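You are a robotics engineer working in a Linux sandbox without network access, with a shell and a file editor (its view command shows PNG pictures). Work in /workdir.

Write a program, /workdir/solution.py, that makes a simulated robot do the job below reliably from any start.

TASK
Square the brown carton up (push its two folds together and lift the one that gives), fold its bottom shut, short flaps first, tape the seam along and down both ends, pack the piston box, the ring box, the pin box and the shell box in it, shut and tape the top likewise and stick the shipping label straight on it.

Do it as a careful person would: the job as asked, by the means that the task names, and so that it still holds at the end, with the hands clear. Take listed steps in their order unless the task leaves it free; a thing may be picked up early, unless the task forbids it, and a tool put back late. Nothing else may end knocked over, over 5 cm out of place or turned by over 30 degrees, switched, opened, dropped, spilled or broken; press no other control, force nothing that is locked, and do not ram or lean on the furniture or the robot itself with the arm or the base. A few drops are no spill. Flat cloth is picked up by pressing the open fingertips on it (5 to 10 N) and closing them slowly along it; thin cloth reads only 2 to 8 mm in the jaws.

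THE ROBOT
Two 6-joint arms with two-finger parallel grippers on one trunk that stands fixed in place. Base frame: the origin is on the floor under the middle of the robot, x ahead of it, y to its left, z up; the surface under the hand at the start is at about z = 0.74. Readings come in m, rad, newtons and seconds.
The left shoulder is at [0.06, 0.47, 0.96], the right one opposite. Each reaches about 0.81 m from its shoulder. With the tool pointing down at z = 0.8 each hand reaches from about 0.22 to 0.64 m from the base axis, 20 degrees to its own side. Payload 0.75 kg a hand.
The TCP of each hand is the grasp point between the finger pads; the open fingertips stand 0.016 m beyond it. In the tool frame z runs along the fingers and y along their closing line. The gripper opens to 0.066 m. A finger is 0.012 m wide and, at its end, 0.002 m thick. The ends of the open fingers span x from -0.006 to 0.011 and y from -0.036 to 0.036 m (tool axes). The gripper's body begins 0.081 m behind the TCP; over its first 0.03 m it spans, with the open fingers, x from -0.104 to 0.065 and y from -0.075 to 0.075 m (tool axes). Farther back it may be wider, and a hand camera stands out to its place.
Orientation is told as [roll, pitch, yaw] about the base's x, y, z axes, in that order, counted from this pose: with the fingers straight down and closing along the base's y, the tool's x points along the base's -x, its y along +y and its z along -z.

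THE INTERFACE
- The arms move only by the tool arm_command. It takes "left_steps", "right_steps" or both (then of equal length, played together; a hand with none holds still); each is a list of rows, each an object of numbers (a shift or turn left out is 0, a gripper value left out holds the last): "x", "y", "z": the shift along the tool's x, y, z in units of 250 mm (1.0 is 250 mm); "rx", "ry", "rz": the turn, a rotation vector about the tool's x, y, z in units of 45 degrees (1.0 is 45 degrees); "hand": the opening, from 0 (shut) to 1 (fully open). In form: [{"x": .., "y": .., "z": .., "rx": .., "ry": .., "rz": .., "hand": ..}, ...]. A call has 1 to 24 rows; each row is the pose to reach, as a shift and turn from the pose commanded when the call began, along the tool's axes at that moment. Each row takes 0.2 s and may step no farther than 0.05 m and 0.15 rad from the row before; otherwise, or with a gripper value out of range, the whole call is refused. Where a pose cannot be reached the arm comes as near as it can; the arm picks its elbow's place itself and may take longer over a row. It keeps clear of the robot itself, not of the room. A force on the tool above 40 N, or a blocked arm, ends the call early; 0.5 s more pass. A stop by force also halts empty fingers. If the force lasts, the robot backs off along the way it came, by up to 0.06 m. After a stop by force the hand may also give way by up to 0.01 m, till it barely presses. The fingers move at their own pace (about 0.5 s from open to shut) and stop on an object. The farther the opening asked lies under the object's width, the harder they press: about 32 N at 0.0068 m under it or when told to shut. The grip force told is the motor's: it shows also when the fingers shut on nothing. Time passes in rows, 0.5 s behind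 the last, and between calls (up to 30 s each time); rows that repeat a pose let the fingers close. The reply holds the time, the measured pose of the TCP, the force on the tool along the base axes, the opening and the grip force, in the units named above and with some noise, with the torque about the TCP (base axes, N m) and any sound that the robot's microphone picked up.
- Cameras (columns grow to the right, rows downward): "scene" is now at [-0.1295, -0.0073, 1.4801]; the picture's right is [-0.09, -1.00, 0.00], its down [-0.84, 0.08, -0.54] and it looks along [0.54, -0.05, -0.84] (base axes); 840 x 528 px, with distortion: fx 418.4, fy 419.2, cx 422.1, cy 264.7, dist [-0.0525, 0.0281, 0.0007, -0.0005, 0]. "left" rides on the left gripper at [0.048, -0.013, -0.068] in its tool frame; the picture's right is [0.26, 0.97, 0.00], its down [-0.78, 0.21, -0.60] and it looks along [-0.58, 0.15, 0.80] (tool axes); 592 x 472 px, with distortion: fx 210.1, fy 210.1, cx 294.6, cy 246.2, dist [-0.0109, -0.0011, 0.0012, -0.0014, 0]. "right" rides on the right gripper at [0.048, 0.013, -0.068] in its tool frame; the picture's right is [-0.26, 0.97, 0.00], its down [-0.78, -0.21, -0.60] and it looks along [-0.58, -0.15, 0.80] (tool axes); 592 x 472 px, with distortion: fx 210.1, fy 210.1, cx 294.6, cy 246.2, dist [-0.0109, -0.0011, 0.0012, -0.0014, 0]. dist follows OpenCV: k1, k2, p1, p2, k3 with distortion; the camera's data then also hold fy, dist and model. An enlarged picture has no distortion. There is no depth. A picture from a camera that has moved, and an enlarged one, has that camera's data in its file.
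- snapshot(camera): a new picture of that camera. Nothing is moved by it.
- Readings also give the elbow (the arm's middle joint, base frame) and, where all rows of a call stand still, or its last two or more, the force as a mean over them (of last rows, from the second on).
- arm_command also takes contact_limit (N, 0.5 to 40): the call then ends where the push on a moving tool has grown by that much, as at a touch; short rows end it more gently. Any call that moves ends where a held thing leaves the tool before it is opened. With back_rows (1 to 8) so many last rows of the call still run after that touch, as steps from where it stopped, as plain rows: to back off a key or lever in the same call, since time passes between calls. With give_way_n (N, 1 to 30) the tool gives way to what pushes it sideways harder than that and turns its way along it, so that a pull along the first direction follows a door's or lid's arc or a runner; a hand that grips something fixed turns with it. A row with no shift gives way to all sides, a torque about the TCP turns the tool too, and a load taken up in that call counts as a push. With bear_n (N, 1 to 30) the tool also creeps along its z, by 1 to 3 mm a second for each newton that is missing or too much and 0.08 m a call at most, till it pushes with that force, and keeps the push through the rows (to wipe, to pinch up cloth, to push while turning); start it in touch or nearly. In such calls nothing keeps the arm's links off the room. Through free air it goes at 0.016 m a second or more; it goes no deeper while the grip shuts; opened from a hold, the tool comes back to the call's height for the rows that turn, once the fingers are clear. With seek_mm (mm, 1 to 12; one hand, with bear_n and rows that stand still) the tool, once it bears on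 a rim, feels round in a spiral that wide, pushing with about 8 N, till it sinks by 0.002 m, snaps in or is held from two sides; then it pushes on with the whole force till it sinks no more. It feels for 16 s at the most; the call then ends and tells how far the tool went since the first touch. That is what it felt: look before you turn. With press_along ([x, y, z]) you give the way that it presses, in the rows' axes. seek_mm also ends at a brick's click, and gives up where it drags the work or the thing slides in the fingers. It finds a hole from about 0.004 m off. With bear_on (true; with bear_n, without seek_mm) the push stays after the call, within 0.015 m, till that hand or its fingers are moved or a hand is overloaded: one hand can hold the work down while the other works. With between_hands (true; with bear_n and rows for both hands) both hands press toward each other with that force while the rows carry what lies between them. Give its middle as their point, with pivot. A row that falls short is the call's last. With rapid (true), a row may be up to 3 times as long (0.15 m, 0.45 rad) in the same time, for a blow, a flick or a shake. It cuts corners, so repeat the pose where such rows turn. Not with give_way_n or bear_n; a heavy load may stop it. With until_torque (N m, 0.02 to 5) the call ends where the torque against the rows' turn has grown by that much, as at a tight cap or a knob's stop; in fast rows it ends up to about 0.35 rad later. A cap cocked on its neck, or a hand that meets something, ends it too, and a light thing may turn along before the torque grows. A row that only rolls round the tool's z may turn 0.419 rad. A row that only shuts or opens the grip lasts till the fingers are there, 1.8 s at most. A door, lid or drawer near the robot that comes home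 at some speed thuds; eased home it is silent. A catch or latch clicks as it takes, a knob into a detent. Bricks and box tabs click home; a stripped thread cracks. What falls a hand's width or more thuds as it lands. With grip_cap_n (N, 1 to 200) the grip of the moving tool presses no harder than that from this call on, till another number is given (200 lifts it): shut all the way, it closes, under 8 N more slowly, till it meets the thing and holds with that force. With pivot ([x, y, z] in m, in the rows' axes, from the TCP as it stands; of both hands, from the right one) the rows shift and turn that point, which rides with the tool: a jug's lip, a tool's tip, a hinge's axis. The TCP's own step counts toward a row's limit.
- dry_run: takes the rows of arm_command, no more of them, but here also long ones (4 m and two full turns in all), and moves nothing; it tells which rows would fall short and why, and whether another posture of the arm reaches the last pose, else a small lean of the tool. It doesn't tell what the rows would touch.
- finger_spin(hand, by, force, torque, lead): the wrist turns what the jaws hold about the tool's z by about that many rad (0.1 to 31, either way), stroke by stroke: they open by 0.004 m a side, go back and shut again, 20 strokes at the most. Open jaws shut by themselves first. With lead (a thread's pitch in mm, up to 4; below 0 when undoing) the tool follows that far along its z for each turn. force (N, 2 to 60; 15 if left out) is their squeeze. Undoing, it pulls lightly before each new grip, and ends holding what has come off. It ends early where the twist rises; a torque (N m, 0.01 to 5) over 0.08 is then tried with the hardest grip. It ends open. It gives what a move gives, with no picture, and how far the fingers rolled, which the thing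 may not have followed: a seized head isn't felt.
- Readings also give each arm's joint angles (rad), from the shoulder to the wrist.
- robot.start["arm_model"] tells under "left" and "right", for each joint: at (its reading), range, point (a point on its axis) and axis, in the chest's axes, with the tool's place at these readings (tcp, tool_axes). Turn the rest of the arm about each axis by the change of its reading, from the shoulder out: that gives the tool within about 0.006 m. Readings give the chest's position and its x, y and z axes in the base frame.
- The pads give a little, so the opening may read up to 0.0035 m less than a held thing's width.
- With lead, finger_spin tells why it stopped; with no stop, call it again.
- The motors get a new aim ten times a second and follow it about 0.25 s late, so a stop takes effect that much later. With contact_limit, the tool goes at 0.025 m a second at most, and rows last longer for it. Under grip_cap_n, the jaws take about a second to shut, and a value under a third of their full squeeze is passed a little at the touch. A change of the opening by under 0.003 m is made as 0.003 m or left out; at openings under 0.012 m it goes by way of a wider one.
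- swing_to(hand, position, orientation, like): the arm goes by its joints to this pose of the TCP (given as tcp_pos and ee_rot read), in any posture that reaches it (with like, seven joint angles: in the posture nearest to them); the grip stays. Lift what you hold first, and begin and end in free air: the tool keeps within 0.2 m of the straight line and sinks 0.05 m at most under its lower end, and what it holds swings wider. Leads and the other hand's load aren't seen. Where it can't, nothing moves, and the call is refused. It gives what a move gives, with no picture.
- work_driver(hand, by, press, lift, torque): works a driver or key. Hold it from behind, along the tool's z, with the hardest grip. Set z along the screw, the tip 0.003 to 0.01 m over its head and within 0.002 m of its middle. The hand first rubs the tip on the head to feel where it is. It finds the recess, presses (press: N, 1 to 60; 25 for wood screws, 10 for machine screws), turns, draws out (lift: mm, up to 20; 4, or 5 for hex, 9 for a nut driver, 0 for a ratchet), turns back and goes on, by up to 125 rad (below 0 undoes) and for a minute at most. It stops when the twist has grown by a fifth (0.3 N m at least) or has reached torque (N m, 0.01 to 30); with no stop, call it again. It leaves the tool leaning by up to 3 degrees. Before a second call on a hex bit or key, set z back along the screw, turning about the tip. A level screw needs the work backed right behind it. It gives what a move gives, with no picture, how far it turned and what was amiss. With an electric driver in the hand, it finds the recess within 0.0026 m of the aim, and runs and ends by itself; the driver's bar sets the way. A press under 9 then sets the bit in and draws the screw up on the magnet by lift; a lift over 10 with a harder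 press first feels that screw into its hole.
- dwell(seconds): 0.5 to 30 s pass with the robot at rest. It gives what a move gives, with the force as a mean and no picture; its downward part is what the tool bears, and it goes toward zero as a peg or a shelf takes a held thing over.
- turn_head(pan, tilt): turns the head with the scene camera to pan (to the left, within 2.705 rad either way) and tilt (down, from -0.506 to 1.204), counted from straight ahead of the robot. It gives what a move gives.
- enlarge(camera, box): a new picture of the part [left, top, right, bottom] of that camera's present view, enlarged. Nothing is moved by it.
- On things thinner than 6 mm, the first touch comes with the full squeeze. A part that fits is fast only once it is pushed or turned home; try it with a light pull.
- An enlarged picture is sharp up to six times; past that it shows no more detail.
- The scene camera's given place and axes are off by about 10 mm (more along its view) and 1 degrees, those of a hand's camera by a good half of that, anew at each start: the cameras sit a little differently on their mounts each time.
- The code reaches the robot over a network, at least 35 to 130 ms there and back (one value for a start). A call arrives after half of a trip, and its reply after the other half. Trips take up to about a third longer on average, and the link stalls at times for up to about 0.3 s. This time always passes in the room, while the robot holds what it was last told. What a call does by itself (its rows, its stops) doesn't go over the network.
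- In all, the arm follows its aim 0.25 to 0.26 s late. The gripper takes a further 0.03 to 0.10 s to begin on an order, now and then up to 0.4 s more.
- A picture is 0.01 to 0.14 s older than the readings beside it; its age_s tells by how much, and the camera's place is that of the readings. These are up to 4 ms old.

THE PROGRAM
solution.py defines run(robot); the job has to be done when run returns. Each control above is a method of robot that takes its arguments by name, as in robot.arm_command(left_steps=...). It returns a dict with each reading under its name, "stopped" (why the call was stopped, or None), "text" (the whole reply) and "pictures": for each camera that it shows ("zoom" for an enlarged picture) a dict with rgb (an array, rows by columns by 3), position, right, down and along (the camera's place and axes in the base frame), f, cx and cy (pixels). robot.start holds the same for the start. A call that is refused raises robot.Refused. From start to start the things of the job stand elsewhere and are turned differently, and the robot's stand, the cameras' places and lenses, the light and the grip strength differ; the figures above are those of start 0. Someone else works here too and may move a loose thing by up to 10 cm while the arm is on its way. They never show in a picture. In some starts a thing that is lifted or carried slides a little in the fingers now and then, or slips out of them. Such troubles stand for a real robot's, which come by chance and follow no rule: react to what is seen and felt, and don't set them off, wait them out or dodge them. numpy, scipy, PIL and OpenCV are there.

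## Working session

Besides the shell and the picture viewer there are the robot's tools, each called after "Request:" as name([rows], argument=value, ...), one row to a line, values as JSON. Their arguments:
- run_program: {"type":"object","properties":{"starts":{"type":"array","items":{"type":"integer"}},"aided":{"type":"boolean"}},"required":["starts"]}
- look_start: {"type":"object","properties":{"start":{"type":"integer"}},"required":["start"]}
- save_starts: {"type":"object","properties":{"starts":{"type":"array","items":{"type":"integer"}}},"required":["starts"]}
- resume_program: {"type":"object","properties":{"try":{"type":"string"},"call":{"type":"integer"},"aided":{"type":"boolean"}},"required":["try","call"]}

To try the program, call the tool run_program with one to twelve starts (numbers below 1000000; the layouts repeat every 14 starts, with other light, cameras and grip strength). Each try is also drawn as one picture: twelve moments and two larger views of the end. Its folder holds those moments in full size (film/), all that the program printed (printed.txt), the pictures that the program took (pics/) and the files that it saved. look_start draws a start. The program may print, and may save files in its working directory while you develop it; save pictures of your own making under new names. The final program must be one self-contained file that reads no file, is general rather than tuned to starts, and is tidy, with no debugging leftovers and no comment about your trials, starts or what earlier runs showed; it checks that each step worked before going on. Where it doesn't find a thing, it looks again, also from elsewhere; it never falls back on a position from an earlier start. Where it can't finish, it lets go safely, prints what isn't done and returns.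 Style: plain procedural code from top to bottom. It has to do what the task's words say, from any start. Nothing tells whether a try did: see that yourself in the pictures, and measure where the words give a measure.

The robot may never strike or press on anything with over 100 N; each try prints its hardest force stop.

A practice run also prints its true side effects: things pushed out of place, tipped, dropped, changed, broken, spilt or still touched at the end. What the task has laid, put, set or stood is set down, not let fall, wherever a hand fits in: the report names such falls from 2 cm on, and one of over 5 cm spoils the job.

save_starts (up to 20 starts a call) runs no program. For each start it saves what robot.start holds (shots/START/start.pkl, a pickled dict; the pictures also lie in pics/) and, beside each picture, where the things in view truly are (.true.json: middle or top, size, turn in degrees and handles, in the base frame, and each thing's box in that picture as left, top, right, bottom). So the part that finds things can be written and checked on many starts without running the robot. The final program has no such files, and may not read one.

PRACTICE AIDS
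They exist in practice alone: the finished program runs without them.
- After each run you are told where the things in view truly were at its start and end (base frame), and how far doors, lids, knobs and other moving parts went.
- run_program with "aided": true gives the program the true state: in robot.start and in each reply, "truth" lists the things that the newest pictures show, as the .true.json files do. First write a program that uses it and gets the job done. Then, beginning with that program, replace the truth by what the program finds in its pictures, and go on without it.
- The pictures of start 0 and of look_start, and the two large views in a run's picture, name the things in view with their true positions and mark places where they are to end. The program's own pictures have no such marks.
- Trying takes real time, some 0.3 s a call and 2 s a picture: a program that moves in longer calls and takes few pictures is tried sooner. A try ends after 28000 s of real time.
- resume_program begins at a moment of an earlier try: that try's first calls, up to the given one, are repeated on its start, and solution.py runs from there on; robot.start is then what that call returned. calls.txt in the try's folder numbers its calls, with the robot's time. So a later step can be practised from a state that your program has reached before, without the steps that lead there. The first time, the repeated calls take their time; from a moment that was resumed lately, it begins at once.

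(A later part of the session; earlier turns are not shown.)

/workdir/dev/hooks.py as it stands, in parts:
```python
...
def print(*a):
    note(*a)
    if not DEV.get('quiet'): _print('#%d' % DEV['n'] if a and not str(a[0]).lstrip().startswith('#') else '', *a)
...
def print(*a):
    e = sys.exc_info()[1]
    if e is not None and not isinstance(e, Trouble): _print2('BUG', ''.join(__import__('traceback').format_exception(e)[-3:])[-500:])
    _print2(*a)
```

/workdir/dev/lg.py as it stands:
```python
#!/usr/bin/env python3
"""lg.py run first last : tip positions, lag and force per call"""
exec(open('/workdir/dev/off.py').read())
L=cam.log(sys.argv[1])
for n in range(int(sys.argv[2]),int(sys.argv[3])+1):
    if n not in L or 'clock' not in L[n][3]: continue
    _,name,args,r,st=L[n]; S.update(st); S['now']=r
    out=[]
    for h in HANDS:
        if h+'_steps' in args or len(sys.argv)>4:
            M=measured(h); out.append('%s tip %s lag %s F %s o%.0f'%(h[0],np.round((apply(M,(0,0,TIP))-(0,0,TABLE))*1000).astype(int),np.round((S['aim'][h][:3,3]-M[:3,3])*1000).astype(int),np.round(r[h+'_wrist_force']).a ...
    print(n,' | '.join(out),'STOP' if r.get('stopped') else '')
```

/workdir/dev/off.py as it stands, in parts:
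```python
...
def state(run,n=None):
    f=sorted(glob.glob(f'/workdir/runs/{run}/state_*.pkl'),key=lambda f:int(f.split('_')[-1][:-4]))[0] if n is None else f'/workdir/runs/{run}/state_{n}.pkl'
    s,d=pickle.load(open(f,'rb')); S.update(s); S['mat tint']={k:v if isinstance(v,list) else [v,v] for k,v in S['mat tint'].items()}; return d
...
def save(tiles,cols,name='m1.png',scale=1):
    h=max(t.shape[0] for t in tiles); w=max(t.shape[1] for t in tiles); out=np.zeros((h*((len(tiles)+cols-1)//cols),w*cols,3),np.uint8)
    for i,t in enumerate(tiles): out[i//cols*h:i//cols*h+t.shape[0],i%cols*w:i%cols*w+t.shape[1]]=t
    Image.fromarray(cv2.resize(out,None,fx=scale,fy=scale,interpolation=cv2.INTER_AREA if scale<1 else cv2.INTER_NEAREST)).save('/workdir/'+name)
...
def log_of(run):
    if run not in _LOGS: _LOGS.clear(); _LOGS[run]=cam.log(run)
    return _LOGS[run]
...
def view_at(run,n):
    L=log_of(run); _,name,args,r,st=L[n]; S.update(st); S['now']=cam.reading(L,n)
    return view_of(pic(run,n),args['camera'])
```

Request:
run_program(starts=[100,101,102,103,104,105,106,107,108,109,110,111], aided=true)

```text
start 100: the program ran to its end; ended at 1115 s after 615 calls; force stops 0; side effects: none; picture: runs/070_start100/film.png
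truly, at the start (base frame, m): brown carton middle [0.452, -0.059, 0.742], turned -87.0 degrees; piston box middle [0.586, 0.145, 0.766], turned -40.0 degrees; brown carton inside top [0.407, -0.062, 0.818], turned -87.0 degrees; ring box middle [0.474, 0.329, 0.75], turned 111.0 degrees; pin box middle [0.656, 0.251, 0.752], turned -97.0 degrees; shell box middle [0.321, 0.18, 0.754], turned 159.0 degrees; shipping label middle [0.696, -0.315, 0.815], turned -117.0 degrees; brown carton left bottom flap middle [0.365, -0.034, 0.748], turned to 0.0 degrees (shut 90.0, open 0.0); brown carton front bottom flap middle [0.363, -0.064, 0.742], turned to 0.0 degrees (shut 90.0, open 0.0); brown carton back bottom flap middle [0.372, -0.214, 0.751], turned to 0.0 degrees (shut 90.0, open 0.0); brown carton left wall middle [0.45, -0.029, 0.748], turned to 2.0 degrees (shut 90.0, open 0.0); brown carton back wall middle [0.46, -0.209, 0.751], turned to 178.0 degrees (shut 90.0, open 0.0); brown carton left top flap middle [0.535, -0.024, 0.748], turned to 0.0 degrees (shut 90.0, open 0.0); brown carton front top flap middle [0.54, -0.054, 0.742], turned to 0.0 degrees (shut 90.0, open 0.0); brown carton back top flap middle [0.549, -0.203, 0.751], turned to 0.0 degrees (shut 90.0, open 0.0)
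truly, at the end (base frame, m): brown carton middle [0.457, 0.011, 0.792], turned -94.0 degrees; brown carton inside top [0.38, 0.016, 0.748], turned -94.0 degrees; shipping label middle [0.412, 0.009, 0.845], turned -3.0 degrees
truly, parts that move: brown carton left bottom flap turns from 90 (shut) to 0 (open) degrees: 0 at the start, 0 to 165 on the way, 89.8 at the end; brown carton front bottom flap turns from 90 (shut) to 0 (open) degrees: 0 at the start, 0 to 90.5 on the way, 90.1 at the end; brown carton back bottom flap turns from 90 (shut) to 0 (open) degrees: 0 at the start, 0 to 90.5 on the way, 90 at the end; brown carton left wall turns from 90 (shut) to 0 (open) degrees: 2 at the start, 2 to 135 on the way, 87.5 at the end; brown carton back wall turns from 90 (shut) to 0 (open) degrees: 178 at the start, 45 to 178 on the way, 92.5 at the end; brown carton left top flap turns from 90 (shut) to 0 (open) degrees: 0 at the start, 0 to 164.8 on the way, 95.1 at the end; brown carton front top flap turns from 90 (shut) to 0 (open) degrees: 0 at the start, -112.9 to 90.5 on the way, 90.4 at the end; brown carton back top flap turns from 90 (shut) to 0 (open) degrees: 0 at the start, -127.2 to 90.5 on the way, 90.1 at the end
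#615 The carton is packed, taped and labelled.

start 101: the program ran to its end; ended at 1165 s after 647 calls; force stops 0; side effects: none; picture: runs/070_start101/film.png
truly, at the start (base frame, m): brown carton middle [0.331, -0.148, 0.742], turned -105.0 degrees; piston box middle [0.435, 0.152, 0.766], turned 135.0 degrees; brown carton inside top [0.288, -0.136, 0.818], turned -105.0 degrees; ring box middle [0.569, -0.17, 0.75], turned 78.0 degrees; pin box middle [0.333, 0.093, 0.752], turned 121.0 degrees; shell box middle [0.428, 0.054, 0.754], turned 77.0 degrees; shipping label middle [0.586, -0.512, 0.815], turned -116.0 degrees; brown carton back top flap middle [0.379, -0.316, 0.751], turned to 0.0 degrees (shut 90.0, open 0.0); brown carton left wall middle [0.339, -0.119, 0.748], turned to 2.0 degrees (shut 90.0, open 0.0); brown carton back wall middle [0.293, -0.293, 0.751], turned to 178.0 degrees (shut 90.0, open 0.0); brown carton left bottom flap middle [0.257, -0.097, 0.748], turned to 0.0 degrees (shut 90.0, open 0.0); brown carton left top flap middle [0.421, -0.141, 0.748], turned to 0.0 degrees (shut 90.0, open 0.0); brown carton front bottom flap middle [0.246, -0.125, 0.742], turned to 0.0 degrees (shut 90.0, open 0.0); brown carton front top flap middle [0.417, -0.171, 0.742], turned to 0.0 degrees (shut 90.0, open 0.0); brown carton back bottom flap middle [0.207, -0.27, 0.751], turned to 0.0 degrees (shut 90.0, open 0.0); red tape gun middle [0.329, -0.636, 0.769], turned 10.0 degrees
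truly, at the end (base frame, m): brown carton middle [0.45, 0.011, 0.792], turned -93.0 degrees; brown carton inside top [0.374, 0.016, 0.748], turned -93.0 degrees; shipping label middle [0.406, 0.01, 0.845], turned -3.0 degrees
truly, parts that move: brown carton back top flap turns from 90 (shut) to 0 (open) degrees: 0 at the start, -127.1 to 90.5 on the way, 90.1 at the end; brown carton left wall turns from 90 (shut) to 0 (open) degrees: 2 at the start, 2 to 135 on the way, 87.4 at the end; brown carton back wall turns from 90 (shut) to 0 (open) degrees: 178 at the start, 45 to 178 on the way, 92.6 at the end; brown carton left bottom flap turns from 90 (shut) to 0 (open) degrees: 0 at the start, 0 to 165.2 on the way, 89.7 at the end; brown carton left top flap turns from 90 (shut) to 0 (open) degrees: 0 at the start, 0 to 165 on the way, 94.8 at the end; brown carton front bottom flap turns from 90 (shut) to 0 (open) degrees: 0 at the start, 0 to 90.6 on the way, 90.1 at the end; brown carton front top flap turns from 90 (shut) to 0 (open) degrees: 0 at the start, -107.1 to 90.5 on the way, 90.4 at the end; brown carton back bottom flap turns from 90 (shut) to 0 (open) degrees: 0 at the start, 0 to 90.4 on the way, 90 at the end
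#647 The carton is packed, taped and labelled.

start 102: the program ran to its end; ended at 1158 s after 649 calls; force stops 0; side effects: none; picture: runs/070_start102/film.png
truly, at the start (base frame, m): brown carton middle [0.428, -0.101, 0.742], turned -78.0 degrees; piston box middle [0.585, 0.245, 0.766], turned -147.0 degrees; brown carton inside top [0.384, -0.11, 0.818], turned -78.0 degrees; ring box middle [0.627, 0.119, 0.75], turned -127.0 degrees; pin box middle [0.369, 0.069, 0.752], turned -178.0 degrees; shell box middle [0.465, 0.111, 0.754], turned 144.0 degrees; shipping label middle [0.711, -0.368, 0.815], turned -115.0 degrees; brown carton front bottom flap middle [0.341, -0.119, 0.742], turned to 0.0 degrees (shut 90.0, open 0.0); brown carton left bottom flap middle [0.339, -0.089, 0.748], turned to 0.0 degrees (shut 90.0, open 0.0); brown carton back bottom flap middle [0.373, -0.266, 0.751], turned to 0.0 degrees (shut 90.0, open 0.0); brown carton left wall middle [0.422, -0.071, 0.748], turned to 2.0 degrees (shut 90.0, open 0.0); brown carton back wall middle [0.46, -0.247, 0.751], turned to 178.0 degrees (shut 90.0, open 0.0); brown carton left top flap middle [0.505, -0.053, 0.748], turned to 0.0 degrees (shut 90.0, open 0.0); brown carton front top flap middle [0.515, -0.082, 0.742], turned to 0.0 degrees (shut 90.0, open 0.0); brown carton back top flap middle [0.546, -0.228, 0.751], turned to 0.0 degrees (shut 90.0, open 0.0); red tape gun middle [0.429, -0.536, 0.769], turned 10.0 degrees
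truly, at the end (base frame, m): brown carton middle [0.451, 0.015, 0.792], turned -93.0 degrees; brown carton inside top [0.374, 0.018, 0.748], turned -93.0 degrees; shipping label middle [0.406, 0.012, 0.845], turned -2.0 degrees
truly, parts that move: brown carton front bottom flap turns from 90 (shut) to 0 (open) degrees: 0 at the start, 0 to 90.5 on the way, 90.1 at the end; brown carton left bottom flap turns from 90 (shut) to 0 (open) degrees: 0 at the start, 0 to 164.3 on the way, 89.7 at the end; brown carton back bottom flap turns from 90 (shut) to 0 (open) degrees: 0 at the start, 0 to 90.4 on the way, 90.1 at the end; brown carton left wall turns from 90 (shut) to 0 (open) degrees: 2 at the start, 2 to 135 on the way, 87.5 at the end; brown carton back wall turns from 90 (shut) to 0 (open) degrees: 178 at the start, 45 to 178 on the way, 92.5 at the end; brown carton left top flap turns from 90 (shut) to 0 (open) degrees: 0 at the start, 0 to 164.8 on the way, 94.8 at the end; brown carton front top flap turns from 90 (shut) to 0 (open) degrees: 0 at the start, -109.3 to 90.4 on the way, 90.4 at the end; brown carton back top flap turns from 90 (shut) to 0 (open) degrees: 0 at the start, -126.4 to 90.4 on the way, 90 at the end
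   #332 pick_box STOPPED: stopped in row 7 (left hand): the held thing left the tool; the commanded pose is now the 
#332 pack box: the arms were stopped: stopped in row 7 (left hand): the held thing left the tool; the commanded pose is now the measured one
#333 pack box: the piston box slipped out
#422 pack box: the ring box is no longer where it was
#649 The carton is packed, taped and labelled.

start 103: the program ran to its end; ended at 1215 s after 663 calls; force stops 0; side effects: none; picture: runs/070_start103/film.png
truly, at the start (base frame, m): brown carton middle [0.355, -0.126, 0.742], turned -3.0 degrees; piston box middle [0.435, 0.069, 0.766], turned 34.0 degrees; brown carton inside top [0.353, -0.171, 0.818], turned -3.0 degrees; ring box middle [0.483, 0.176, 0.75], turned -130.0 degrees; pin box middle [0.305, 0.125, 0.752], turned 166.0 degrees; shell box middle [0.463, 0.294, 0.754], turned -140.0 degrees; shipping label middle [0.649, -0.426, 0.815], turned -104.0 degrees; brown carton left top flap middle [0.329, -0.04, 0.748], turned to 0.0 degrees (shut 90.0, open 0.0); brown carton front top flap middle [0.359, -0.037, 0.742], turned to 0.0 degrees (shut 90.0, open 0.0); brown carton back bottom flap middle [0.501, -0.222, 0.751], turned to 0.0 degrees (shut 90.0, open 0.0); brown carton front bottom flap middle [0.351, -0.215, 0.742], turned to 0.0 degrees (shut 90.0, open 0.0); brown carton left bottom flap middle [0.321, -0.209, 0.748], turned to 0.0 degrees (shut 90.0, open 0.0); brown carton back top flap middle [0.509, -0.044, 0.751], turned to 0.0 degrees (shut 90.0, open 0.0); brown carton left wall middle [0.325, -0.125, 0.748], turned to 2.0 degrees (shut 90.0, open 0.0); brown carton back wall middle [0.505, -0.133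, 0.751], turned to 178.0 degrees (shut 90.0, open 0.0); red tape gun middle [0.429, -0.536, 0.769], turned 10.0 degrees
truly, at the end (base frame, m): brown carton middle [0.444, 0.017, 0.792], turned -93.0 degrees; brown carton inside top [0.368, 0.021, 0.748], turned -93.0 degrees; shipping label middle [0.331, 0.016, 0.845], turned -2.0 degrees
truly, parts that move: brown carton left top flap turns from 90 (shut) to 0 (open) degrees: 0 at the start, 0 to 166 on the way, 95 at the end; brown carton front top flap turns from 90 (shut) to 0 (open) degrees: 0 at the start, -105.6 to 90.5 on the way, 90.3 at the end; brown carton back bottom flap turns from 90 (shut) to 0 (open) degrees: 0 at the start, 0 to 90.4 on the way, 90 at the end; brown carton front bottom flap turns from 90 (shut) to 0 (open) degrees: 0 at the start, 0 to 90.5 on the way, 90.1 at the end; brown carton left bottom flap turns from 90 (shut) to 0 (open) degrees: 0 at the start, 0 to 162.8 on the way, 89.7 at the end; brown carton back top flap turns from 90 (shut) to 0 (open) degrees: 0 at the start, -126.9 to 90.4 on the way, 90.2 at the end; brown carton left wall turns from 90 (shut) to 0 (open) degrees: 2 at the start, 2 to 135 on the way, 87.4 at the end; brown carton back wall turns from 90 (shut) to 0 (open) degrees: 178 at the start, 45 to 178 on the way, 92.6 at the end
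   #286 take_gun STOPPED: stopped in row 15 (right hand): the held thing left the tool; the commanded pose is now th
#288 shut and tape: the tape gun slipped out
#663 The carton is packed, taped and labelled.

start 104: the program ran to its end; ended at 1079 s after 590 calls; force stops 0; side effects: none; picture: runs/070_start104/film.png
truly, at the start (base frame, m): brown carton middle [0.415, 0.035, 0.742], turned -90.0 degrees; piston box middle [0.56, 0.275, 0.766], turned -33.0 degrees; brown carton inside top [0.37, 0.035, 0.818], turned -90.0 degrees; ring box middle [0.335, 0.339, 0.75], turned -177.0 degrees; pin box middle [0.611, 0.187, 0.752], turned -18.0 degrees; shell box middle [0.448, 0.37, 0.754], turned -120.0 degrees; shipping label middle [0.615, -0.31, 0.815], turned -90.0 degrees; brown carton back bottom flap middle [0.326, -0.115, 0.751], turned to 0.0 degrees (shut 90.0, open 0.0); brown carton back wall middle [0.415, -0.115, 0.751], turned to 178.0 degrees (shut 90.0, open 0.0); brown carton front bottom flap middle [0.326, 0.035, 0.742], turned to 0.0 degrees (shut 90.0, open 0.0); brown carton left bottom flap middle [0.33, 0.065, 0.748], turned to 0.0 degrees (shut 90.0, open 0.0); brown carton back top flap middle [0.504, -0.115, 0.751], turned to 0.0 degrees (shut 90.0, open 0.0); brown carton left wall middle [0.415, 0.065, 0.748], turned to 2.0 degrees (shut 90.0, open 0.0); brown carton front top flap middle [0.504, 0.035, 0.742], turned to 0.0 degrees (shut 90.0, open 0.0); brown carton left top flap middle [0.5, 0.065, 0.748], turned to 0.0 degrees (shut 90.0, open 0.0); red tape gun middle [0.429, -0.436, 0.769], turned 10.0 degrees
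truly, at the end (base frame, m): brown carton middle [0.453, 0.018, 0.792], turned -93.0 degrees; brown carton inside top [0.376, 0.021, 0.748], turned -93.0 degrees; shipping label middle [0.341, 0.019, 0.845], turned -2.0 degrees
truly, parts that move: brown carton back bottom flap turns from 90 (shut) to 0 (open) degrees: 0 at the start, 0 to 90.5 on the way, 90 at the end; brown carton back wall turns from 90 (shut) to 0 (open) degrees: 178 at the start, 45 to 178 on the way, 92.6 at the end; brown carton front bottom flap turns from 90 (shut) to 0 (open) degrees: 0 at the start, 0 to 90.5 on the way, 90.1 at the end; brown carton left bottom flap turns from 90 (shut) to 0 (open) degrees: 0 at the start, 0 to 162.4 on the way, 89.7 at the end; brown carton back top flap turns from 90 (shut) to 0 (open) degrees: 0 at the start, -128.3 to 90.5 on the way, 90.3 at the end; brown carton left wall turns from 90 (shut) to 0 (open) degrees: 2 at the start, 2 to 135 on the way, 87.4 at the end; brown carton front top flap turns from 90 (shut) to 0 (open) degrees: 0 at the start, -109.4 to 90.5 on the way, 90.4 at the end; brown carton left top flap turns from 90 (shut) to 0 (open) degrees: 0 at the start, 0 to 164.3 on the way, 96 at the end
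#590 The carton is packed, taped and labelled.

start 105: the program ran to its end; ended at 1141 s after 636 calls; force stops 0; side effects: none; picture: runs/070_start105/film.png
truly, at the start (base frame, m): brown carton middle [0.416, 0.003, 0.742], turned -96.0 degrees; piston box middle [0.391, 0.206, 0.766], turned 149.0 degrees; brown carton inside top [0.372, 0.008, 0.818], turned -96.0 degrees; ring box middle [0.613, 0.277, 0.75], turned -69.0 degrees; pin box middle [0.354, 0.316, 0.752], turned 163.0 degrees; shell box middle [0.503, 0.163, 0.754], turned -22.0 degrees; shipping label middle [0.714, -0.285, 0.815], turned -88.0 degrees; brown carton back bottom flap middle [0.311, -0.136, 0.751], turned to 0.0 degrees (shut 90.0, open 0.0); brown carton front bottom flap middle [0.328, 0.013, 0.742], turned to 0.0 degrees (shut 90.0, open 0.0); brown carton back wall middle [0.399, -0.146, 0.751], turned to 178.0 degrees (shut 90.0, open 0.0); brown carton left bottom flap middle [0.335, 0.043, 0.748], turned to 0.0 degrees (shut 90.0, open 0.0); brown carton left wall middle [0.42, 0.033, 0.748], turned to 2.0 degrees (shut 90.0, open 0.0); brown carton back top flap middle [0.488, -0.156, 0.751], turned to 0.0 degrees (shut 90.0, open 0.0); brown carton front top flap middle [0.505, -0.007, 0.742], turned to 0.0 degrees (shut 90.0, open 0.0); brown carton left top flap middle [0.504, 0.023, 0.748], turned to 0.0 degrees (shut 90.0, open 0.0); leaflet middle [0.758, 0.01, 0.873], turned -91.0 degrees
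truly, at the end (base frame, m): brown carton middle [0.452, 0.019, 0.792], turned -92.0 degrees; brown carton inside top [0.376, 0.022, 0.748], turned -92.0 degrees; shipping label middle [0.343, 0.019, 0.845], turned -2.0 degrees
truly, parts that move: brown carton back bottom flap turns from 90 (shut) to 0 (open) degrees: 0 at the start, 0 to 90.5 on the way, 90 at the end; brown carton front bottom flap turns from 90 (shut) to 0 (open) degrees: 0 at the start, 0 to 90.5 on the way, 90.1 at the end; brown carton back wall turns from 90 (shut) to 0 (open) degrees: 178 at the start, 45 to 178 on the way, 92.6 at the end; brown carton left bottom flap turns from 90 (shut) to 0 (open) degrees: 0 at the start, 0 to 164.4 on the way, 89.7 at the end; brown carton left wall turns from 90 (shut) to 0 (open) degrees: 2 at the start, 2 to 135 on the way, 87.4 at the end; brown carton back top flap turns from 90 (shut) to 0 (open) degrees: 0 at the start, -124.4 to 90.4 on the way, 90.2 at the end; brown carton front top flap turns from 90 (shut) to 0 (open) degrees: 0 at the start, -115.9 to 90.5 on the way, 90.3 at the end; brown carton left top flap turns from 90 (shut) to 0 (open) degrees: 0 at the start, 0 to 164.7 on the way, 94.7 at the end
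#381 pack box: the ring box is no longer where it was
#636 The carton is packed, taped and labelled.

start 106: the program ran to its end; ended at 1407 s after 740 calls; force stops 0; side effects: pk gun is still touched; picture: runs/070_start106/film.png
truly, at the start (base frame, m): brown carton middle [0.416, -0.106, 0.742], turned -83.0 degrees; piston box middle [0.634, -0.082, 0.766], turned 2.0 degrees; brown carton inside top [0.372, -0.111, 0.818], turned -83.0 degrees; ring box middle [0.333, 0.078, 0.75], turned -26.0 degrees; pin box middle [0.419, 0.105, 0.752], turned -49.0 degrees; shell box middle [0.456, 0.272, 0.754], turned 23.0 degrees; shipping label middle [0.612, -0.371, 0.815], turned -108.0 degrees; brown carton back bottom flap middle [0.347, -0.266, 0.751], turned to 0.0 degrees (shut 90.0, open 0.0); brown carton back wall middle [0.435, -0.254, 0.751], turned to 178.0 degrees (shut 90.0, open 0.0); brown carton front bottom flap middle [0.328, -0.117, 0.742], turned to 0.0 degrees (shut 90.0, open 0.0); brown carton left bottom flap middle [0.328, -0.086, 0.748], turned to 0.0 degrees (shut 90.0, open 0.0); brown carton left wall middle [0.412, -0.076, 0.748], turned to 2.0 degrees (shut 90.0, open 0.0); brown carton back top flap middle [0.523, -0.243, 0.751], turned to 0.0 degrees (shut 90.0, open 0.0); brown carton front top flap middle [0.504, -0.095, 0.742], turned to 0.0 degrees (shut 90.0, open 0.0); brown carton left top flap middle [0.496, -0.065, 0.748], turned to 0.0 degrees (shut 90.0, open 0.0); label feeder middle [0.636, -0.379, 0.777], turned -108.0 degrees
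truly, at the end (base frame, m): brown carton middle [0.414, -0.13, 0.792], turned -59.0 degrees; shipping label middle [0.612, -0.371, 0.815], turned -108.0 degrees
truly, parts that move: brown carton back bottom flap turns from 90 (shut) to 0 (open) degrees: 0 at the start, 0 to 90.5 on the way, 90 at the end; brown carton back wall turns from 90 (shut) to 0 (open) degrees: 178 at the start, 45 to 178 on the way, 92.6 at the end; brown carton front bottom flap turns from 90 (shut) to 0 (open) degrees: 0 at the start, 0 to 90.6 on the way, 90.1 at the end; brown carton left bottom flap turns from 90 (shut) to 0 (open) degrees: 0 at the start, 0 to 163.8 on the way, 89.7 at the end; brown carton left wall turns from 90 (shut) to 0 (open) degrees: 2 at the start, 2 to 135 on the way, 87.4 at the end; brown carton back top flap turns from 90 (shut) to 0 (open) degrees: 0 at the start, -126.7 to 90.4 on the way, 90.3 at the end; brown carton front top flap turns from 90 (shut) to 0 (open) degrees: 0 at the start, -110.4 to 90.5 on the way, 90.4 at the end; brown carton left top flap turns from 90 (shut) to 0 (open) degrees: 0 at the start, 0 to 165.1 on the way, 95.7 at the end
#140 shift box: the pin box is no longer where it was
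#600 shut and tape: the tape does not run all along the seam and down both ends
#677 shut and tape: the tape does not run all along the seam and down both ends
   #729 roll STOPPED: stopped in row 5 (right hand): the arm was blocked; the commanded pose is now the measured
#729 shut and tape: the tape gun was stopped: stopped in row 5 (right hand): the arm was blocked; the commanded pose is now the measured one
#730 shut and tape: no free way for the arms
#730 Not done: shut and tape the top, put the tape gun back, stick the label on, check the label.
#731 withdraw: no free way for the arms
#732 withdraw: no free way for the arms
#733 withdraw: no free way for the arms
#734 withdraw: no free way for the arms
   #735 let_go STOPPED: stopped in row 23 (right hand): the force on the tool changed by as much as was asked; the
   #738 withdraw: heard: snap

start 107: the program ran to its end; ended at 1137 s after 637 calls; force stops 0; side effects: none; picture: runs/070_start107/film.png
truly, at the start (base frame, m): brown carton middle [0.449, 0.121, 0.742], turned -97.0 degrees; piston box middle [0.631, 0.143, 0.766], turned -26.0 degrees; brown carton inside top [0.405, 0.127, 0.818], turned -97.0 degrees; ring box middle [0.291, 0.351, 0.75], turned -172.0 degrees; pin box middle [0.399, 0.382, 0.752], turned -68.0 degrees; shell box middle [0.415, 0.283, 0.754], turned 156.0 degrees; shipping label middle [0.717, -0.242, 0.815], turned -63.0 degrees; brown carton back bottom flap middle [0.342, -0.017, 0.751], turned to 0.0 degrees (shut 90.0, open 0.0); brown carton back wall middle [0.43, -0.028, 0.751], turned to 178.0 degrees (shut 90.0, open 0.0); brown carton back top flap middle [0.518, -0.039, 0.751], turned to 0.0 degrees (shut 90.0, open 0.0); brown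 carton front bottom flap middle [0.361, 0.132, 0.742], turned to 0.0 degrees (shut 90.0, open 0.0); brown carton left bottom flap middle [0.369, 0.162, 0.748], turned to 0.0 degrees (shut 90.0, open 0.0); brown carton left wall middle [0.453, 0.151, 0.748], turned to 2.0 degrees (shut 90.0, open 0.0); brown carton front top flap middle [0.537, 0.11, 0.742], turned to 0.0 degrees (shut 90.0, open 0.0); brown carton left top flap middle [0.537, 0.14, 0.748], turned to 0.0 degrees (shut 90.0, open 0.0); red tape gun middle [0.429, -0.386, 0.769], turned 10.0 degrees
truly, at the end (base frame, m): brown carton middle [0.448, 0.02, 0.792], turned -92.0 degrees; brown carton inside top [0.371, 0.022, 0.748], turned -92.0 degrees; shipping label middle [0.34, 0.019, 0.845], turned -2.0 degrees
truly, parts that move: brown carton back bottom flap turns from 90 (shut) to 0 (open) degrees: 0 at the start, 0 to 90.5 on the way, 90 at the end; brown carton back wall turns from 90 (shut) to 0 (open) degrees: 178 at the start, 45 to 178 on the way, 92.5 at the end; brown carton back top flap turns from 90 (shut) to 0 (open) degrees: 0 at the start, -128.7 to 90.4 on the way, 90.3 at the end; brown carton front bottom flap turns from 90 (shut) to 0 (open) degrees: 0 at the start, 0 to 90.6 on the way, 90.1 at the end; brown carton left bottom flap turns from 90 (shut) to 0 (open) degrees: 0 at the start, 0 to 164.3 on the way, 89.7 at the end; brown carton left wall turns from 90 (shut) to 0 (open) degrees: 2 at the start, 2 to 135 on the way, 87.5 at the end; brown carton front top flap turns from 90 (shut) to 0 (open) degrees: 0 at the start, -111.9 to 90.5 on the way, 90.3 at the end; brown carton left top flap turns from 90 (shut) to 0 (open) degrees: 0 at the start, 0 to 163.9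 on the way, 95 at the end
   #11 calibrate: left hand out of reach, approached as far as the arm can: row 15 (row 15: the arm can't take that pose from this posture; short by 0.006 m and 0.052 rad)
   #127 pick_box STOPPED: stopped in row 5 (left hand): the held thing left the tool; the commanded pose is now the 
#127 shift box: the arms were stopped: stopped in row 5 (left hand): the held thing left the tool; the commanded pose is now the measured one
#128 shift box: the shell box slipped out
#372 pack box: the piston box is no longer where it was
#637 The carton is packed, taped and labelled.

start 108: the program ran to its end; ended at 1044 s after 570 calls; force stops 0; side effects: none; picture: runs/070_start108/film.png
truly, at the start (base frame, m): brown carton middle [0.404, 0.024, 0.742], turned -71.0 degrees; piston box middle [0.428, 0.199, 0.766], turned -157.0 degrees; brown carton inside top [0.362, 0.01, 0.818], turned -71.0 degrees; ring box middle [0.588, 0.195, 0.75], turned -155.0 degrees; pin box middle [0.47, 0.354, 0.752], turned 131.0 degrees; shell box middle [0.579, 0.111, 0.754], turned 94.0 degrees; shipping label middle [0.639, -0.248, 0.815], turned -109.0 degrees; brown carton back bottom flap middle [0.369, -0.146, 0.751], turned to 0.0 degrees (shut 90.0, open 0.0); brown carton front bottom flap middle [0.32, -0.005, 0.742], turned to 0.0 degrees (shut 90.0, open 0.0); brown carton left bottom flap middle [0.314, 0.025, 0.748], turned to 0.0 degrees (shut 90.0, open 0.0); brown carton back wall middle [0.453, -0.117, 0.751], turned to 178.0 degrees (shut 90.0, open 0.0); brown carton left wall middle [0.395, 0.053, 0.748], turned to 2.0 degrees (shut 90.0, open 0.0); brown carton left top flap middle [0.475, 0.08, 0.748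], turned to 0.0 degrees (shut 90.0, open 0.0); brown carton back top flap middle [0.537, -0.088, 0.751], turned to 0.0 degrees (shut 90.0, open 0.0); brown carton front top flap middle [0.488, 0.053, 0.742], turned to 0.0 degrees (shut 90.0, open 0.0); label feeder middle [0.663, -0.256, 0.777], turned -109.0 degrees
truly, at the end (base frame, m): brown carton middle [0.456, 0.016, 0.792], turned -92.0 degrees; brown carton inside top [0.379, 0.019, 0.748], turned -92.0 degrees; shipping label middle [0.414, 0.015, 0.845], turned -1.0 degrees
truly, parts that move: brown carton back bottom flap turns from 90 (shut) to 0 (open) degrees: 0 at the start, 0 to 90.6 on the way, 90 at the end; brown carton front bottom flap turns from 90 (shut) to 0 (open) degrees: 0 at the start, 0 to 90.5 on the way, 90.1 at the end; brown carton left bottom flap turns from 90 (shut) to 0 (open) degrees: 0 at the start, 0 to 165.2 on the way, 89.7 at the end; brown carton back wall turns from 90 (shut) to 0 (open) degrees: 178 at the start, 45 to 178 on the way, 92.2 at the end; brown carton left wall turns from 90 (shut) to 0 (open) degrees: 2 at the start, 2 to 135 on the way, 87.8 at the end; brown carton left top flap turns from 90 (shut) to 0 (open) degrees: 0 at the start, 0 to 165.9 on the way, 95.9 at the end; brown carton back top flap turns from 90 (shut) to 0 (open) degrees: 0 at the start, -123.1 to 90.6 on the way, 90.1 at the end; brown carton front top flap turns from 90 (shut) to 0 (open) degrees: 0 at the start, -117.4 to 90.5 on the way, 90.5 at the end
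#570 The carton is packed, taped and labelled.

start 109: the program ran to its end; ended at 998 s after 542 calls; force stops 0; side effects: none; picture: runs/070_start109/film.png
truly, at the start (base frame, m): brown carton middle [0.443, 0.142, 0.742], turned -83.0 degrees; piston box middle [0.636, 0.3, 0.766], turned 138.0 degrees; brown carton inside top [0.399, 0.137, 0.818], turned -83.0 degrees; ring box middle [0.442, 0.37, 0.75], turned -173.0 degrees; pin box middle [0.528, 0.357, 0.752], turned -30.0 degrees; shell box middle [0.387, 0.474, 0.754], turned -123.0 degrees; shipping label middle [0.686, -0.21, 0.815], turned -91.0 degrees; brown carton back bottom flap middle [0.374, -0.018, 0.751], turned to 0.0 degrees (shut 90.0, open 0.0); brown carton right bottom flap middle [0.381, -0.047, 0.744], turned to -0.0 degrees (shut 90.0, open 0.0); brown carton front bottom flap middle [0.355, 0.131, 0.742], turned to 0.0 degrees (shut 90.0, open 0.0); brown carton left bottom flap middle [0.355, 0.161, 0.748], turned to 0.0 degrees (shut 90.0, open 0.0); brown carton back wall middle [0.462, -0.007, 0.751], turned to 178.0 degrees (shut 90.0, open 0.0); brown carton left wall middle [0.44, 0.172, 0.748], turned to 2.0 degrees (shut 90.0, open 0.0); brown carton back top flap middle [0.55, 0.004, 0.751], turned to 0.0 degrees (shut 90.0, open 0.0); brown carton left top flap middle [0.524, 0.182, 0.748], turned to 0.0 degrees (shut 90.0, open 0.0); brown carton front top flap middle [0.531, 0.153, 0.742], turned to 0.0 degrees (shut 90.0, open 0.0)
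truly, at the end (base frame, m): brown carton middle [0.459, 0.017, 0.792], turned -93.0 degrees; brown carton inside top [0.382, 0.021, 0.748], turned -93.0 degrees; shipping label middle [0.416, 0.013, 0.845], turned -3.0 degrees
truly, parts that move: brown carton back bottom flap turns from 90 (shut) to 0 (open) degrees: 0 at the start, 0 to 90.4 on the way, 90 at the end; brown carton right bottom flap turns from 90 (shut) to 0 (open) degrees: -0 at the start, -0 to 164 on the way, 89.8 at the end; brown carton front bottom flap turns from 90 (shut) to 0 (open) degrees: 0 at the start, 0 to 90.6 on the way, 90.1 at the end; brown carton left bottom flap turns from 90 (shut) to 0 (open) degrees: 0 at the start, 0 to 163 on the way, 89.7 at the end; brown carton back wall turns from 90 (shut) to 0 (open) degrees: 178 at the start, 45 to 178 on the way, 92.6 at the end; brown carton left wall turns from 90 (shut) to 0 (open) degrees: 2 at the start, 2 to 135 on the way, 87.4 at the end; brown carton back top flap turns from 90 (shut) to 0 (open) degrees: 0 at the start, -126.3 to 90.4 on the way, 90 at the end; brown carton left top flap turns from 90 (shut) to 0 (open) degrees: 0 at the start, 0 to 163.5 on the way, 94.3 at the end
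#542 The carton is packed, taped and labelled.

start 110: the program ran to its end; ended at 1108 s after 598 calls; force stops 0; side effects: none; picture: runs/070_start110/film.png
truly, at the start (base frame, m): brown carton middle [0.461, 0.123, 0.742], turned -72.0 degrees; piston box middle [0.646, 0.112, 0.766], turned -57.0 degrees; brown carton inside top [0.419, 0.109, 0.818], turned -72.0 degrees; ring box middle [0.496, 0.386, 0.75], turned -52.0 degrees; pin box middle [0.382, 0.285, 0.752], turned -120.0 degrees; shell box middle [0.294, 0.326, 0.754], turned -17.0 degrees; shipping label middle [0.672, -0.2, 0.815], turned -76.0 degrees; brown carton left wall middle [0.452, 0.152, 0.748], turned to 2.0 degrees (shut 90.0, open 0.0); brown carton left top flap middle [0.533, 0.178, 0.748], turned to 0.0 degrees (shut 90.0, open 0.0); brown carton back bottom flap middle [0.422, -0.047, 0.751], turned to 0.0 degrees (shut 90.0, open 0.0); brown carton left bottom flap middle [0.371, 0.126, 0.748], turned to 0.0 degrees (shut 90.0, open 0.0); brown carton front top flap middle [0.546, 0.15, 0.742], turned to 0.0 degrees (shut 90.0, open 0.0); brown carton front bottom flap middle [0.377, 0.096, 0.742], turned to 0.0 degrees (shut 90.0, open 0.0); brown carton back wall middle [0.507, -0.02, 0.751], turned to 178.0 degrees (shut 90.0, open 0.0); brown carton back top flap middle [0.592, 0.007, 0.751], turned to 0.0 degrees (shut 90.0, open 0.0); red tape gun middle [0.429, -0.336, 0.769], turned 10.0 degrees
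truly, at the end (base frame, m): brown carton middle [0.454, 0.021, 0.792], turned -91.0 degrees; brown carton inside top [0.378, 0.023, 0.748], turned -91.0 degrees; shipping label middle [0.342, 0.021, 0.845], turned -2.0 degrees
truly, parts that move: brown carton left wall turns from 90 (shut) to 0 (open) degrees: 2 at the start, 2 to 135 on the way, 87.4 at the end; brown carton left top flap turns from 90 (shut) to 0 (open) degrees: 0 at the start, 0 to 165.6 on the way, 95.3 at the end; brown carton back bottom flap turns from 90 (shut) to 0 (open) degrees: 0 at the start, 0 to 90.4 on the way, 90 at the end; brown carton left bottom flap turns from 90 (shut) to 0 (open) degrees: 0 at the start, 0 to 163 on the way, 89.7 at the end; brown carton front top flap turns from 90 (shut) to 0 (open) degrees: 0 at the start, -112 to 90.5 on the way, 90.3 at the end; brown carton front bottom flap turns from 90 (shut) to 0 (open) degrees: 0 at the start, 0 to 90.5 on the way, 90.1 at the end; brown carton back wall turns from 90 (shut) to 0 (open) degrees: 178 at the start, 45 to 178 on the way, 92.6 at the end; brown carton back top flap turns from 90 (shut) to 0 (open) degrees: 0 at the start, -126.2 to 90.4 on the way, 90.2 at the end
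#598 The carton is packed, taped and labelled.

start 111: the program ran to its end; ended at 772 s after 441 calls; force stops 0; side effects: pk pin was dropped, not set down; pin box was let fall 10 cm into its place; picture: runs/070_start111/film.png
truly, at the start (base frame, m): brown carton middle [0.415, 0.085, 0.742], turned -90.0 degrees; piston box middle [0.524, 0.394, 0.766], turned -169.0 degrees; brown carton inside top [0.37, 0.085, 0.818], turned -90.0 degrees; ring box middle [0.353, 0.263, 0.75], turned -166.0 degrees; pin box middle [0.599, 0.16, 0.752], turned 53.0 degrees; shell box middle [0.348, 0.37, 0.754], turned -74.0 degrees; shipping label middle [0.615, -0.26, 0.815], turned -90.0 degrees; brown carton back bottom flap middle [0.326, -0.065, 0.751], turned to 0.0 degrees (shut 90.0, open 0.0); brown carton front bottom flap middle [0.326, 0.085, 0.742], turned to 0.0 degrees (shut 90.0, open 0.0); brown carton back wall middle [0.415, -0.065, 0.751], turned to 178.0 degrees (shut 90.0, open 0.0); brown carton left bottom flap middle [0.33, 0.115, 0.748], turned to 0.0 degrees (shut 90.0, open 0.0); brown carton left wall middle [0.415, 0.115, 0.748], turned to 2.0 degrees (shut 90.0, open 0.0); brown carton back top flap middle [0.504, -0.065, 0.751], turned to 0.0 degrees (shut 90.0, open 0.0); brown carton front top flap middle [0.504, 0.085, 0.742], turned to 0.0 degrees (shut 90.0, open 0.0); brown carton left top flap middle [0.5, 0.115, 0.748], turned to 0.0 degrees (shut 90.0, open 0.0); red tape gun middle [0.429, -0.386, 0.769], turned 10.0 degrees
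truly, at the end (base frame, m): brown carton middle [0.454, 0.019, 0.792], turned -92.0 degrees; piston box middle [0.335, 0.02, 0.77], turned -2.0 degrees; brown carton inside top [0.377, 0.022, 0.748], turned -92.0 degrees; ring box middle [0.413, -0.025, 0.757], turned -3.0 degrees; pin box middle [0.557, 0.164, 0.752], turned 40.0 degrees; shell box middle [0.367, 0.438, 0.754], turned 39.0 degrees; shipping label middle [0.615, -0.26, 0.815], turned -90.0 degrees; brown carton left top flap middle [0.38, 0.125, 0.877], turned to -0.0 degrees (shut 90.0, open 0.0); red tape gun middle [0.432, -0.393, 0.769], turned -2.0 degrees; brown carton right top flap middle [0.374, -0.088, 0.877], turned to -0.0 degrees (shut 90.0, open 0.0)
truly, parts that move: brown carton back bottom flap turns from 90 (shut) to 0 (open) degrees: 0 at the start, 0 to 90.5 on the way, 90.2 at the end; brown carton front bottom flap turns from 90 (shut) to 0 (open) degrees: 0 at the start, 0 to 90.5 on the way, 90.3 at the end; brown carton back wall turns from 90 (shut) to 0 (open) degrees: 178 at the start, 45 to 178 on the way, 92.4 at the end; brown carton left bottom flap turns from 90 (shut) to 0 (open) degrees: 0 at the start, 0 to 162.7 on the way, 91 at the end; brown carton left wall turns from 90 (shut) to 0 (open) degrees: 2 at the start, 2 to 135 on the way, 87.6 at the end; brown carton back top flap turns from 90 (shut) to 0 (open) degrees: 0 at the start, -126 to 1.3 on the way, -72 at the end; brown carton front top flap turns from 90 (shut) to 0 (open) degrees: 0 at the start, -114.4 to 8.8 on the way, -65 at the end; brown carton left top flap turns from 90 (shut) to 0 (open) degrees: 0 at the start, 0 to 0 on the way, -0 at the end
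   #345 pick_box STOPPED: stopped in row 10 (left hand): the force on the tool changed by as much as was asked; the 
#345 pack box: the arms were stopped: stopped in row 10 (left hand): the force on the tool changed by as much as was asked; the commanded pose now lies on the row's line, as far along as the tool got
   #393 pick_box STOPPED: stopped in row 9 (left hand): the held thing left the tool; the commanded pose is now the 
   #393 pick_box: heard: thud
#393 pack box: the arms were stopped: stopped in row 9 (left hand): the held thing left the tool; the commanded pose is now the measured one
#394 pack box: the pin box slipped out
#420 pack box: the pin box is not in sight
#441 pack box: the pin box is not in sight
#441 Not done: pack the pin box, pack the shell box, shut and tape the top, put the tape gun back, stick the label on, check the label.
```

```bash
cd /workdir && cat runs/070_start106/notes.txt | cut -c1-220 | tail -60
```

```text
  #267 fold_short_flaps STOPPED: stopped in row 1 (right hand): the held thing left the tool; the commanded pose is now the
  #318 roll: heard: rip, rip
  #319 roll: heard: rip, rip
#319 leg roller [ 63   1 189] believed [ 64  -3 189] phi 270 side 0 twist 2 droop 54 [0.274, -0.227, 0.866] -51.0
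  #321 roll: heard: rip, rip, rip, rip
  #322 roll: heard: rip
#322 leg roller [-99   3 191] believed [-102   -1  191] phi 304 side -0 twist -0 droop 54 [0.276, -0.226, 0.866] -51.0
  #323 roll: heard: rip
#324 leg roller [-117    3  161] believed [-105    0  177] phi 324 side -1 twist -1 droop 53 [0.276, -0.226, 0.866] -51.0
  #325 roll: heard: snap
#349 = bbf=90 bw=93 fbf=90 ftf=2 lbf=95 lw=87 rbf=95 rw=87 [0.276, -0.226, 0.866] -51.0 90
MARK 349 tidy_gun  t=647
MARK 351 turn_over  t=647
#383 =  [0.464, 0.023, 0.792] -91.0 90
MARK 383 spread_long_flaps  t=700
#396 =  [0.464, 0.025, 0.792] -91.0 90
MARK 396 pack_box piston box t=727
MARK 427 pack_box ring box t=776
MARK 452 pack_box pin box t=814
MARK 480 pack_box shell box t=854
    piston box [ -1 -35  32] yaw -1 tilt 4 
    ring box [38 43 17] yaw -89 tilt 0 
    pin box [-32  10  19] yaw 1 tilt 7 
    shell box [-26  54  20] yaw 1 tilt 7 
MARK 508 shut_and_tape  t=894
  #516 fold_short_flaps STOPPED: stopped in row 1 (left hand): the held thing left the tool; the commanded pose is now the 
  #568 roll: heard: rip, snap, rip, snap, rip, rip
  #569 roll: heard: rip, rip
#569 leg roller [ 61  -1 116] believed [ 63  -6 113] phi 270 side -1 twist 1 droop 54 [0.407, -0.125, 0.792] -58.0
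  #571 roll: heard: rip, rip, rip, rip
#572 leg roller [-105    1  120] believed [-103   -2  117] phi 303 side -0 twist 1 droop 54 [0.407, -0.125, 0.792] -58.0
#574 leg roller [-115    4   94] believed [-101   -1  106] phi 325 side -1 twist 2 droop 55 [0.407, -0.125, 0.792] -58.0
  #577 roll: heard: snap
shut and tape: the tape does not run all along the seam and down both ends
  #645 roll: heard: rip, snap, rip, snap, rip, rip
  #646 roll: heard: rip
#646 leg roller [ 60  -1 116] believed [ 63  -3 115] phi 269 side -1 twist 3 droop 53 [0.408, -0.124, 0.792] -59.0
  #648 roll: heard: rip, rip, rip, rip
#649 leg roller [-105    0  117] believed [-103   -2  116] phi 303 side -1 twist 1 droop 53 [0.408, -0.124, 0.792] -59.0
#651 leg roller [-115    1   93] believed [-102    0  106] phi 325 side -1 twist 3 droop 53 [0.408, -0.124, 0.792] -59.0
  #654 roll: heard: snap
shut and tape: the tape does not run all along the seam and down both ends
  #722 roll: heard: rip, snap, rip, snap, rip, rip
  #723 roll: heard: rip
#723 leg roller [ 56   2 116] believed [ 62  -4 114] phi 268 side -0 twist 2 droop 55 [0.409, -0.122, 0.792] -59.0
  #725 roll: heard: rip, rip, rip, rip
#726 leg roller [-108    4  117] believed [-102   -2  116] phi 302 side 0 twist 0 droop 55 [0.409, -0.122, 0.792] -59.0
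  #727 roll: heard: rip
  #728 roll: heard: rip, rip
#728 leg roller [-116    7   95] believed [-101   -1  110] phi 325 side 0 twist 3 droop 55 [0.409, -0.122, 0.792] -59.0
  #729 roll STOPPED: stopped in row 5 (right hand): the arm was blocked; the commanded pose is now the measured
shut and tape: the tape gun was stopped: stopped in row 5 (right hand): the arm was blocked; the commanded pose is now the measured one
shut and tape: no free way for the arms
Not done: shut and tape the top, put the tape gun back, stick the label on, check the label.
withdraw: no free way for the arms
withdraw: no free way for the arms
withdraw: no free way for the arms
withdraw: no free way for the arms
  #735 let_go STOPPED: stopped in row 23 (right hand): the force on the tool changed by as much as was asked; the
  #738 withdraw: heard: snap
```

View /workdir/runs/070_start106/film.png

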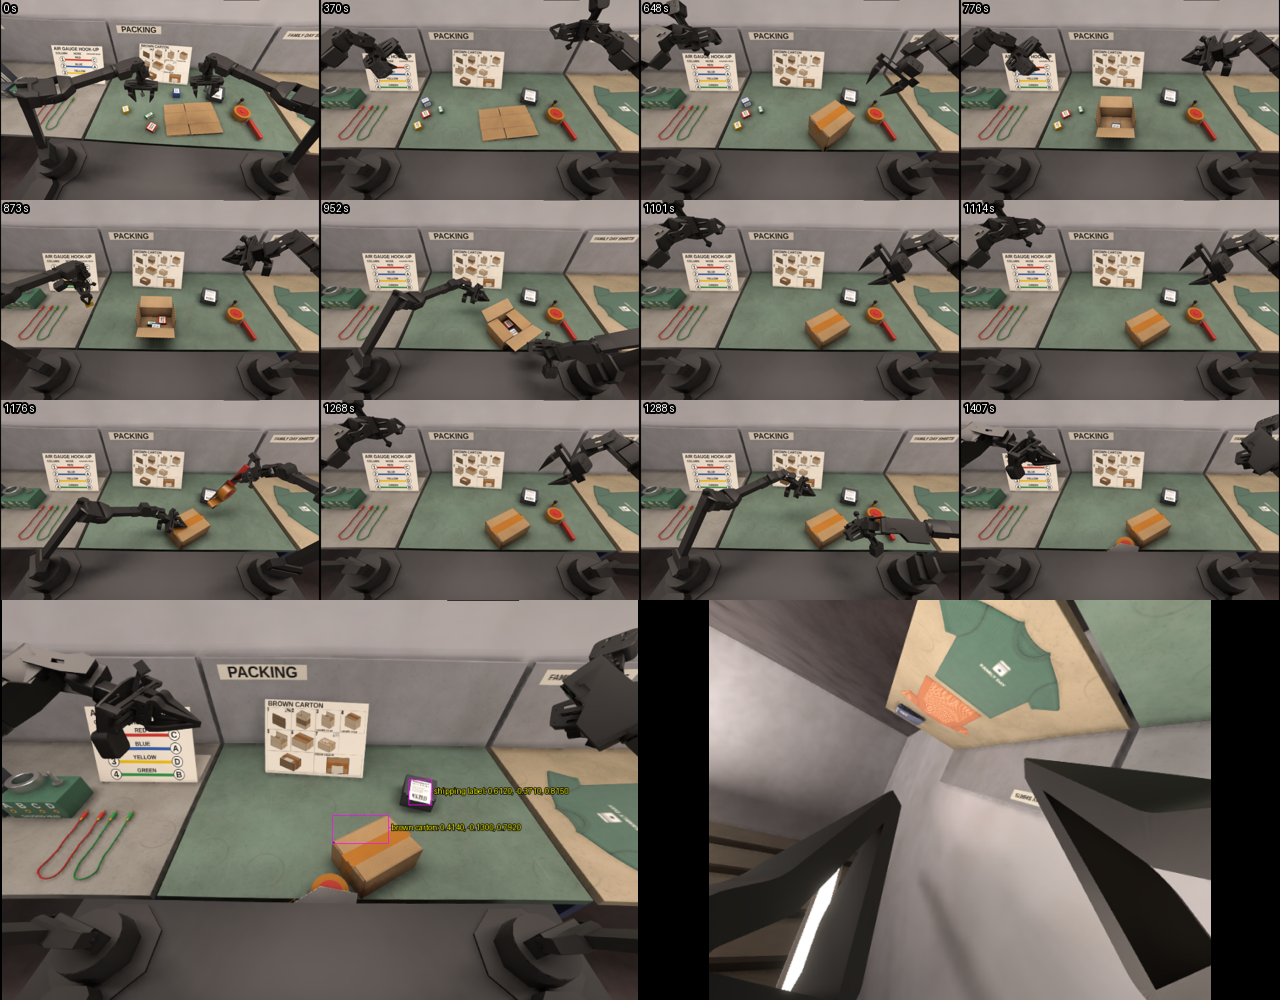

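```bash
cd /workdir && grep -l "snap, rip" runs/06[0-9]*/notes.txt runs/070*/notes.txt; python3 dev/lg.py 070_start106 562 578; cat > /tmp/v.py <<'EOF'
exec(open('/workdir/dev/off.py').read())
run='070_start106'; state(run,508); L=log_of(run)
print([(n,L[n][1],L[n][2].get('camera')) for n in range(560,602) if L[n][1] in('snapshot','enlarge')])
ns=[n for n in range(590,601) if L[n][1]=='snapshot' and L[n][2]['camera']!='scene']
tiles=[view_at(run,n)['rgb'] for n in ns]
tiles+= [view_at(run,n)['rgb'] for n in range(563,568) if L[n][1]=='enlarge']
save(tiles,2)
EOF
python3 /tmp/v.py
```

```text
runs/062_start27/notes.txt
runs/063_start18/notes.txt
runs/065_start16/notes.txt
runs/065_start43/notes.txt
runs/065_start47/notes.txt
runs/065_start55/notes.txt
runs/069_start1009/notes.txt
runs/069_start1013/notes.txt
runs/069_start1052/notes.txt
runs/069_start1059/notes.txt
runs/069_start48/notes.txt
runs/069_start53/notes.txt
runs/070_start100/notes.txt
runs/070_start103/notes.txt
runs/070_start104/notes.txt
runs/070_start106/notes.txt
runs/070_start109/notes.txt
563 r tip [ 493 -422  290] lag [4 6 7] F [ 5 -1 -3] o22 
564 r tip [ 499 -416  297] lag [-1  1  0] F [ 7 -1 -4] o22 
567 r tip [ 510 -432  144] lag [ 0  0 -1] F [-4  1 -2] o22 
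568 r tip [ 475 -373  245] lag [-91 137  49] F [ 6 -1 -4] o23 
569 r tip [ 390 -243  302] lag [ -1   0 -11] F [-1 -2  0] o22 
570 l tip [ 367 -121  108] lag [-10  13 -53] F [ 2 -4 25] o0 
571 r tip [299 -89 303] lag [-55  87 -17] F [-1 -5  2] o22 
572 r tip [246  -8 291] lag [ 1  1 -2] F [-1 -6 -6] o22 
573 r tip [213  53 195] lag [ 2 -1 30] F [-3  5 -2] o23 
574 r tip [213  53 223] lag [ 3 -1  2] F [-1  2 -7] o23 
575 r tip [252 -13 355] lag [ 4 -8 13] F [ 0  9 -1] o23 
576 r tip [255 -20 367] lag [ 1 -1  0] F [ 1  9 -1] o23 
577 r tip [ 466 -362  399] lag [ 0  1 -3] F [-4 -1 -7] o22 
578 l tip [ 383 -114  166] lag [1 2 0] F [ 0  1 -3] o0 
[(561, 'snapshot', 'scene'), (562, 'enlarge', 'scene'), (565, 'snapshot', 'scene'), (566, 'enlarge', 'scene'), (582, 'snapshot', 'scene'), (583, 'enlarge', 'scene'), (590, 'snapshot', 'scene'), (591, 'enlarge', 'scene'), (592, 'snapshot', 'scene'), (593, 'enlarge', 'scene'), (597, 'snapshot', 'left'), (598, 'snapshot', 'right'), (601, 'snapshot', 'scene')]
```

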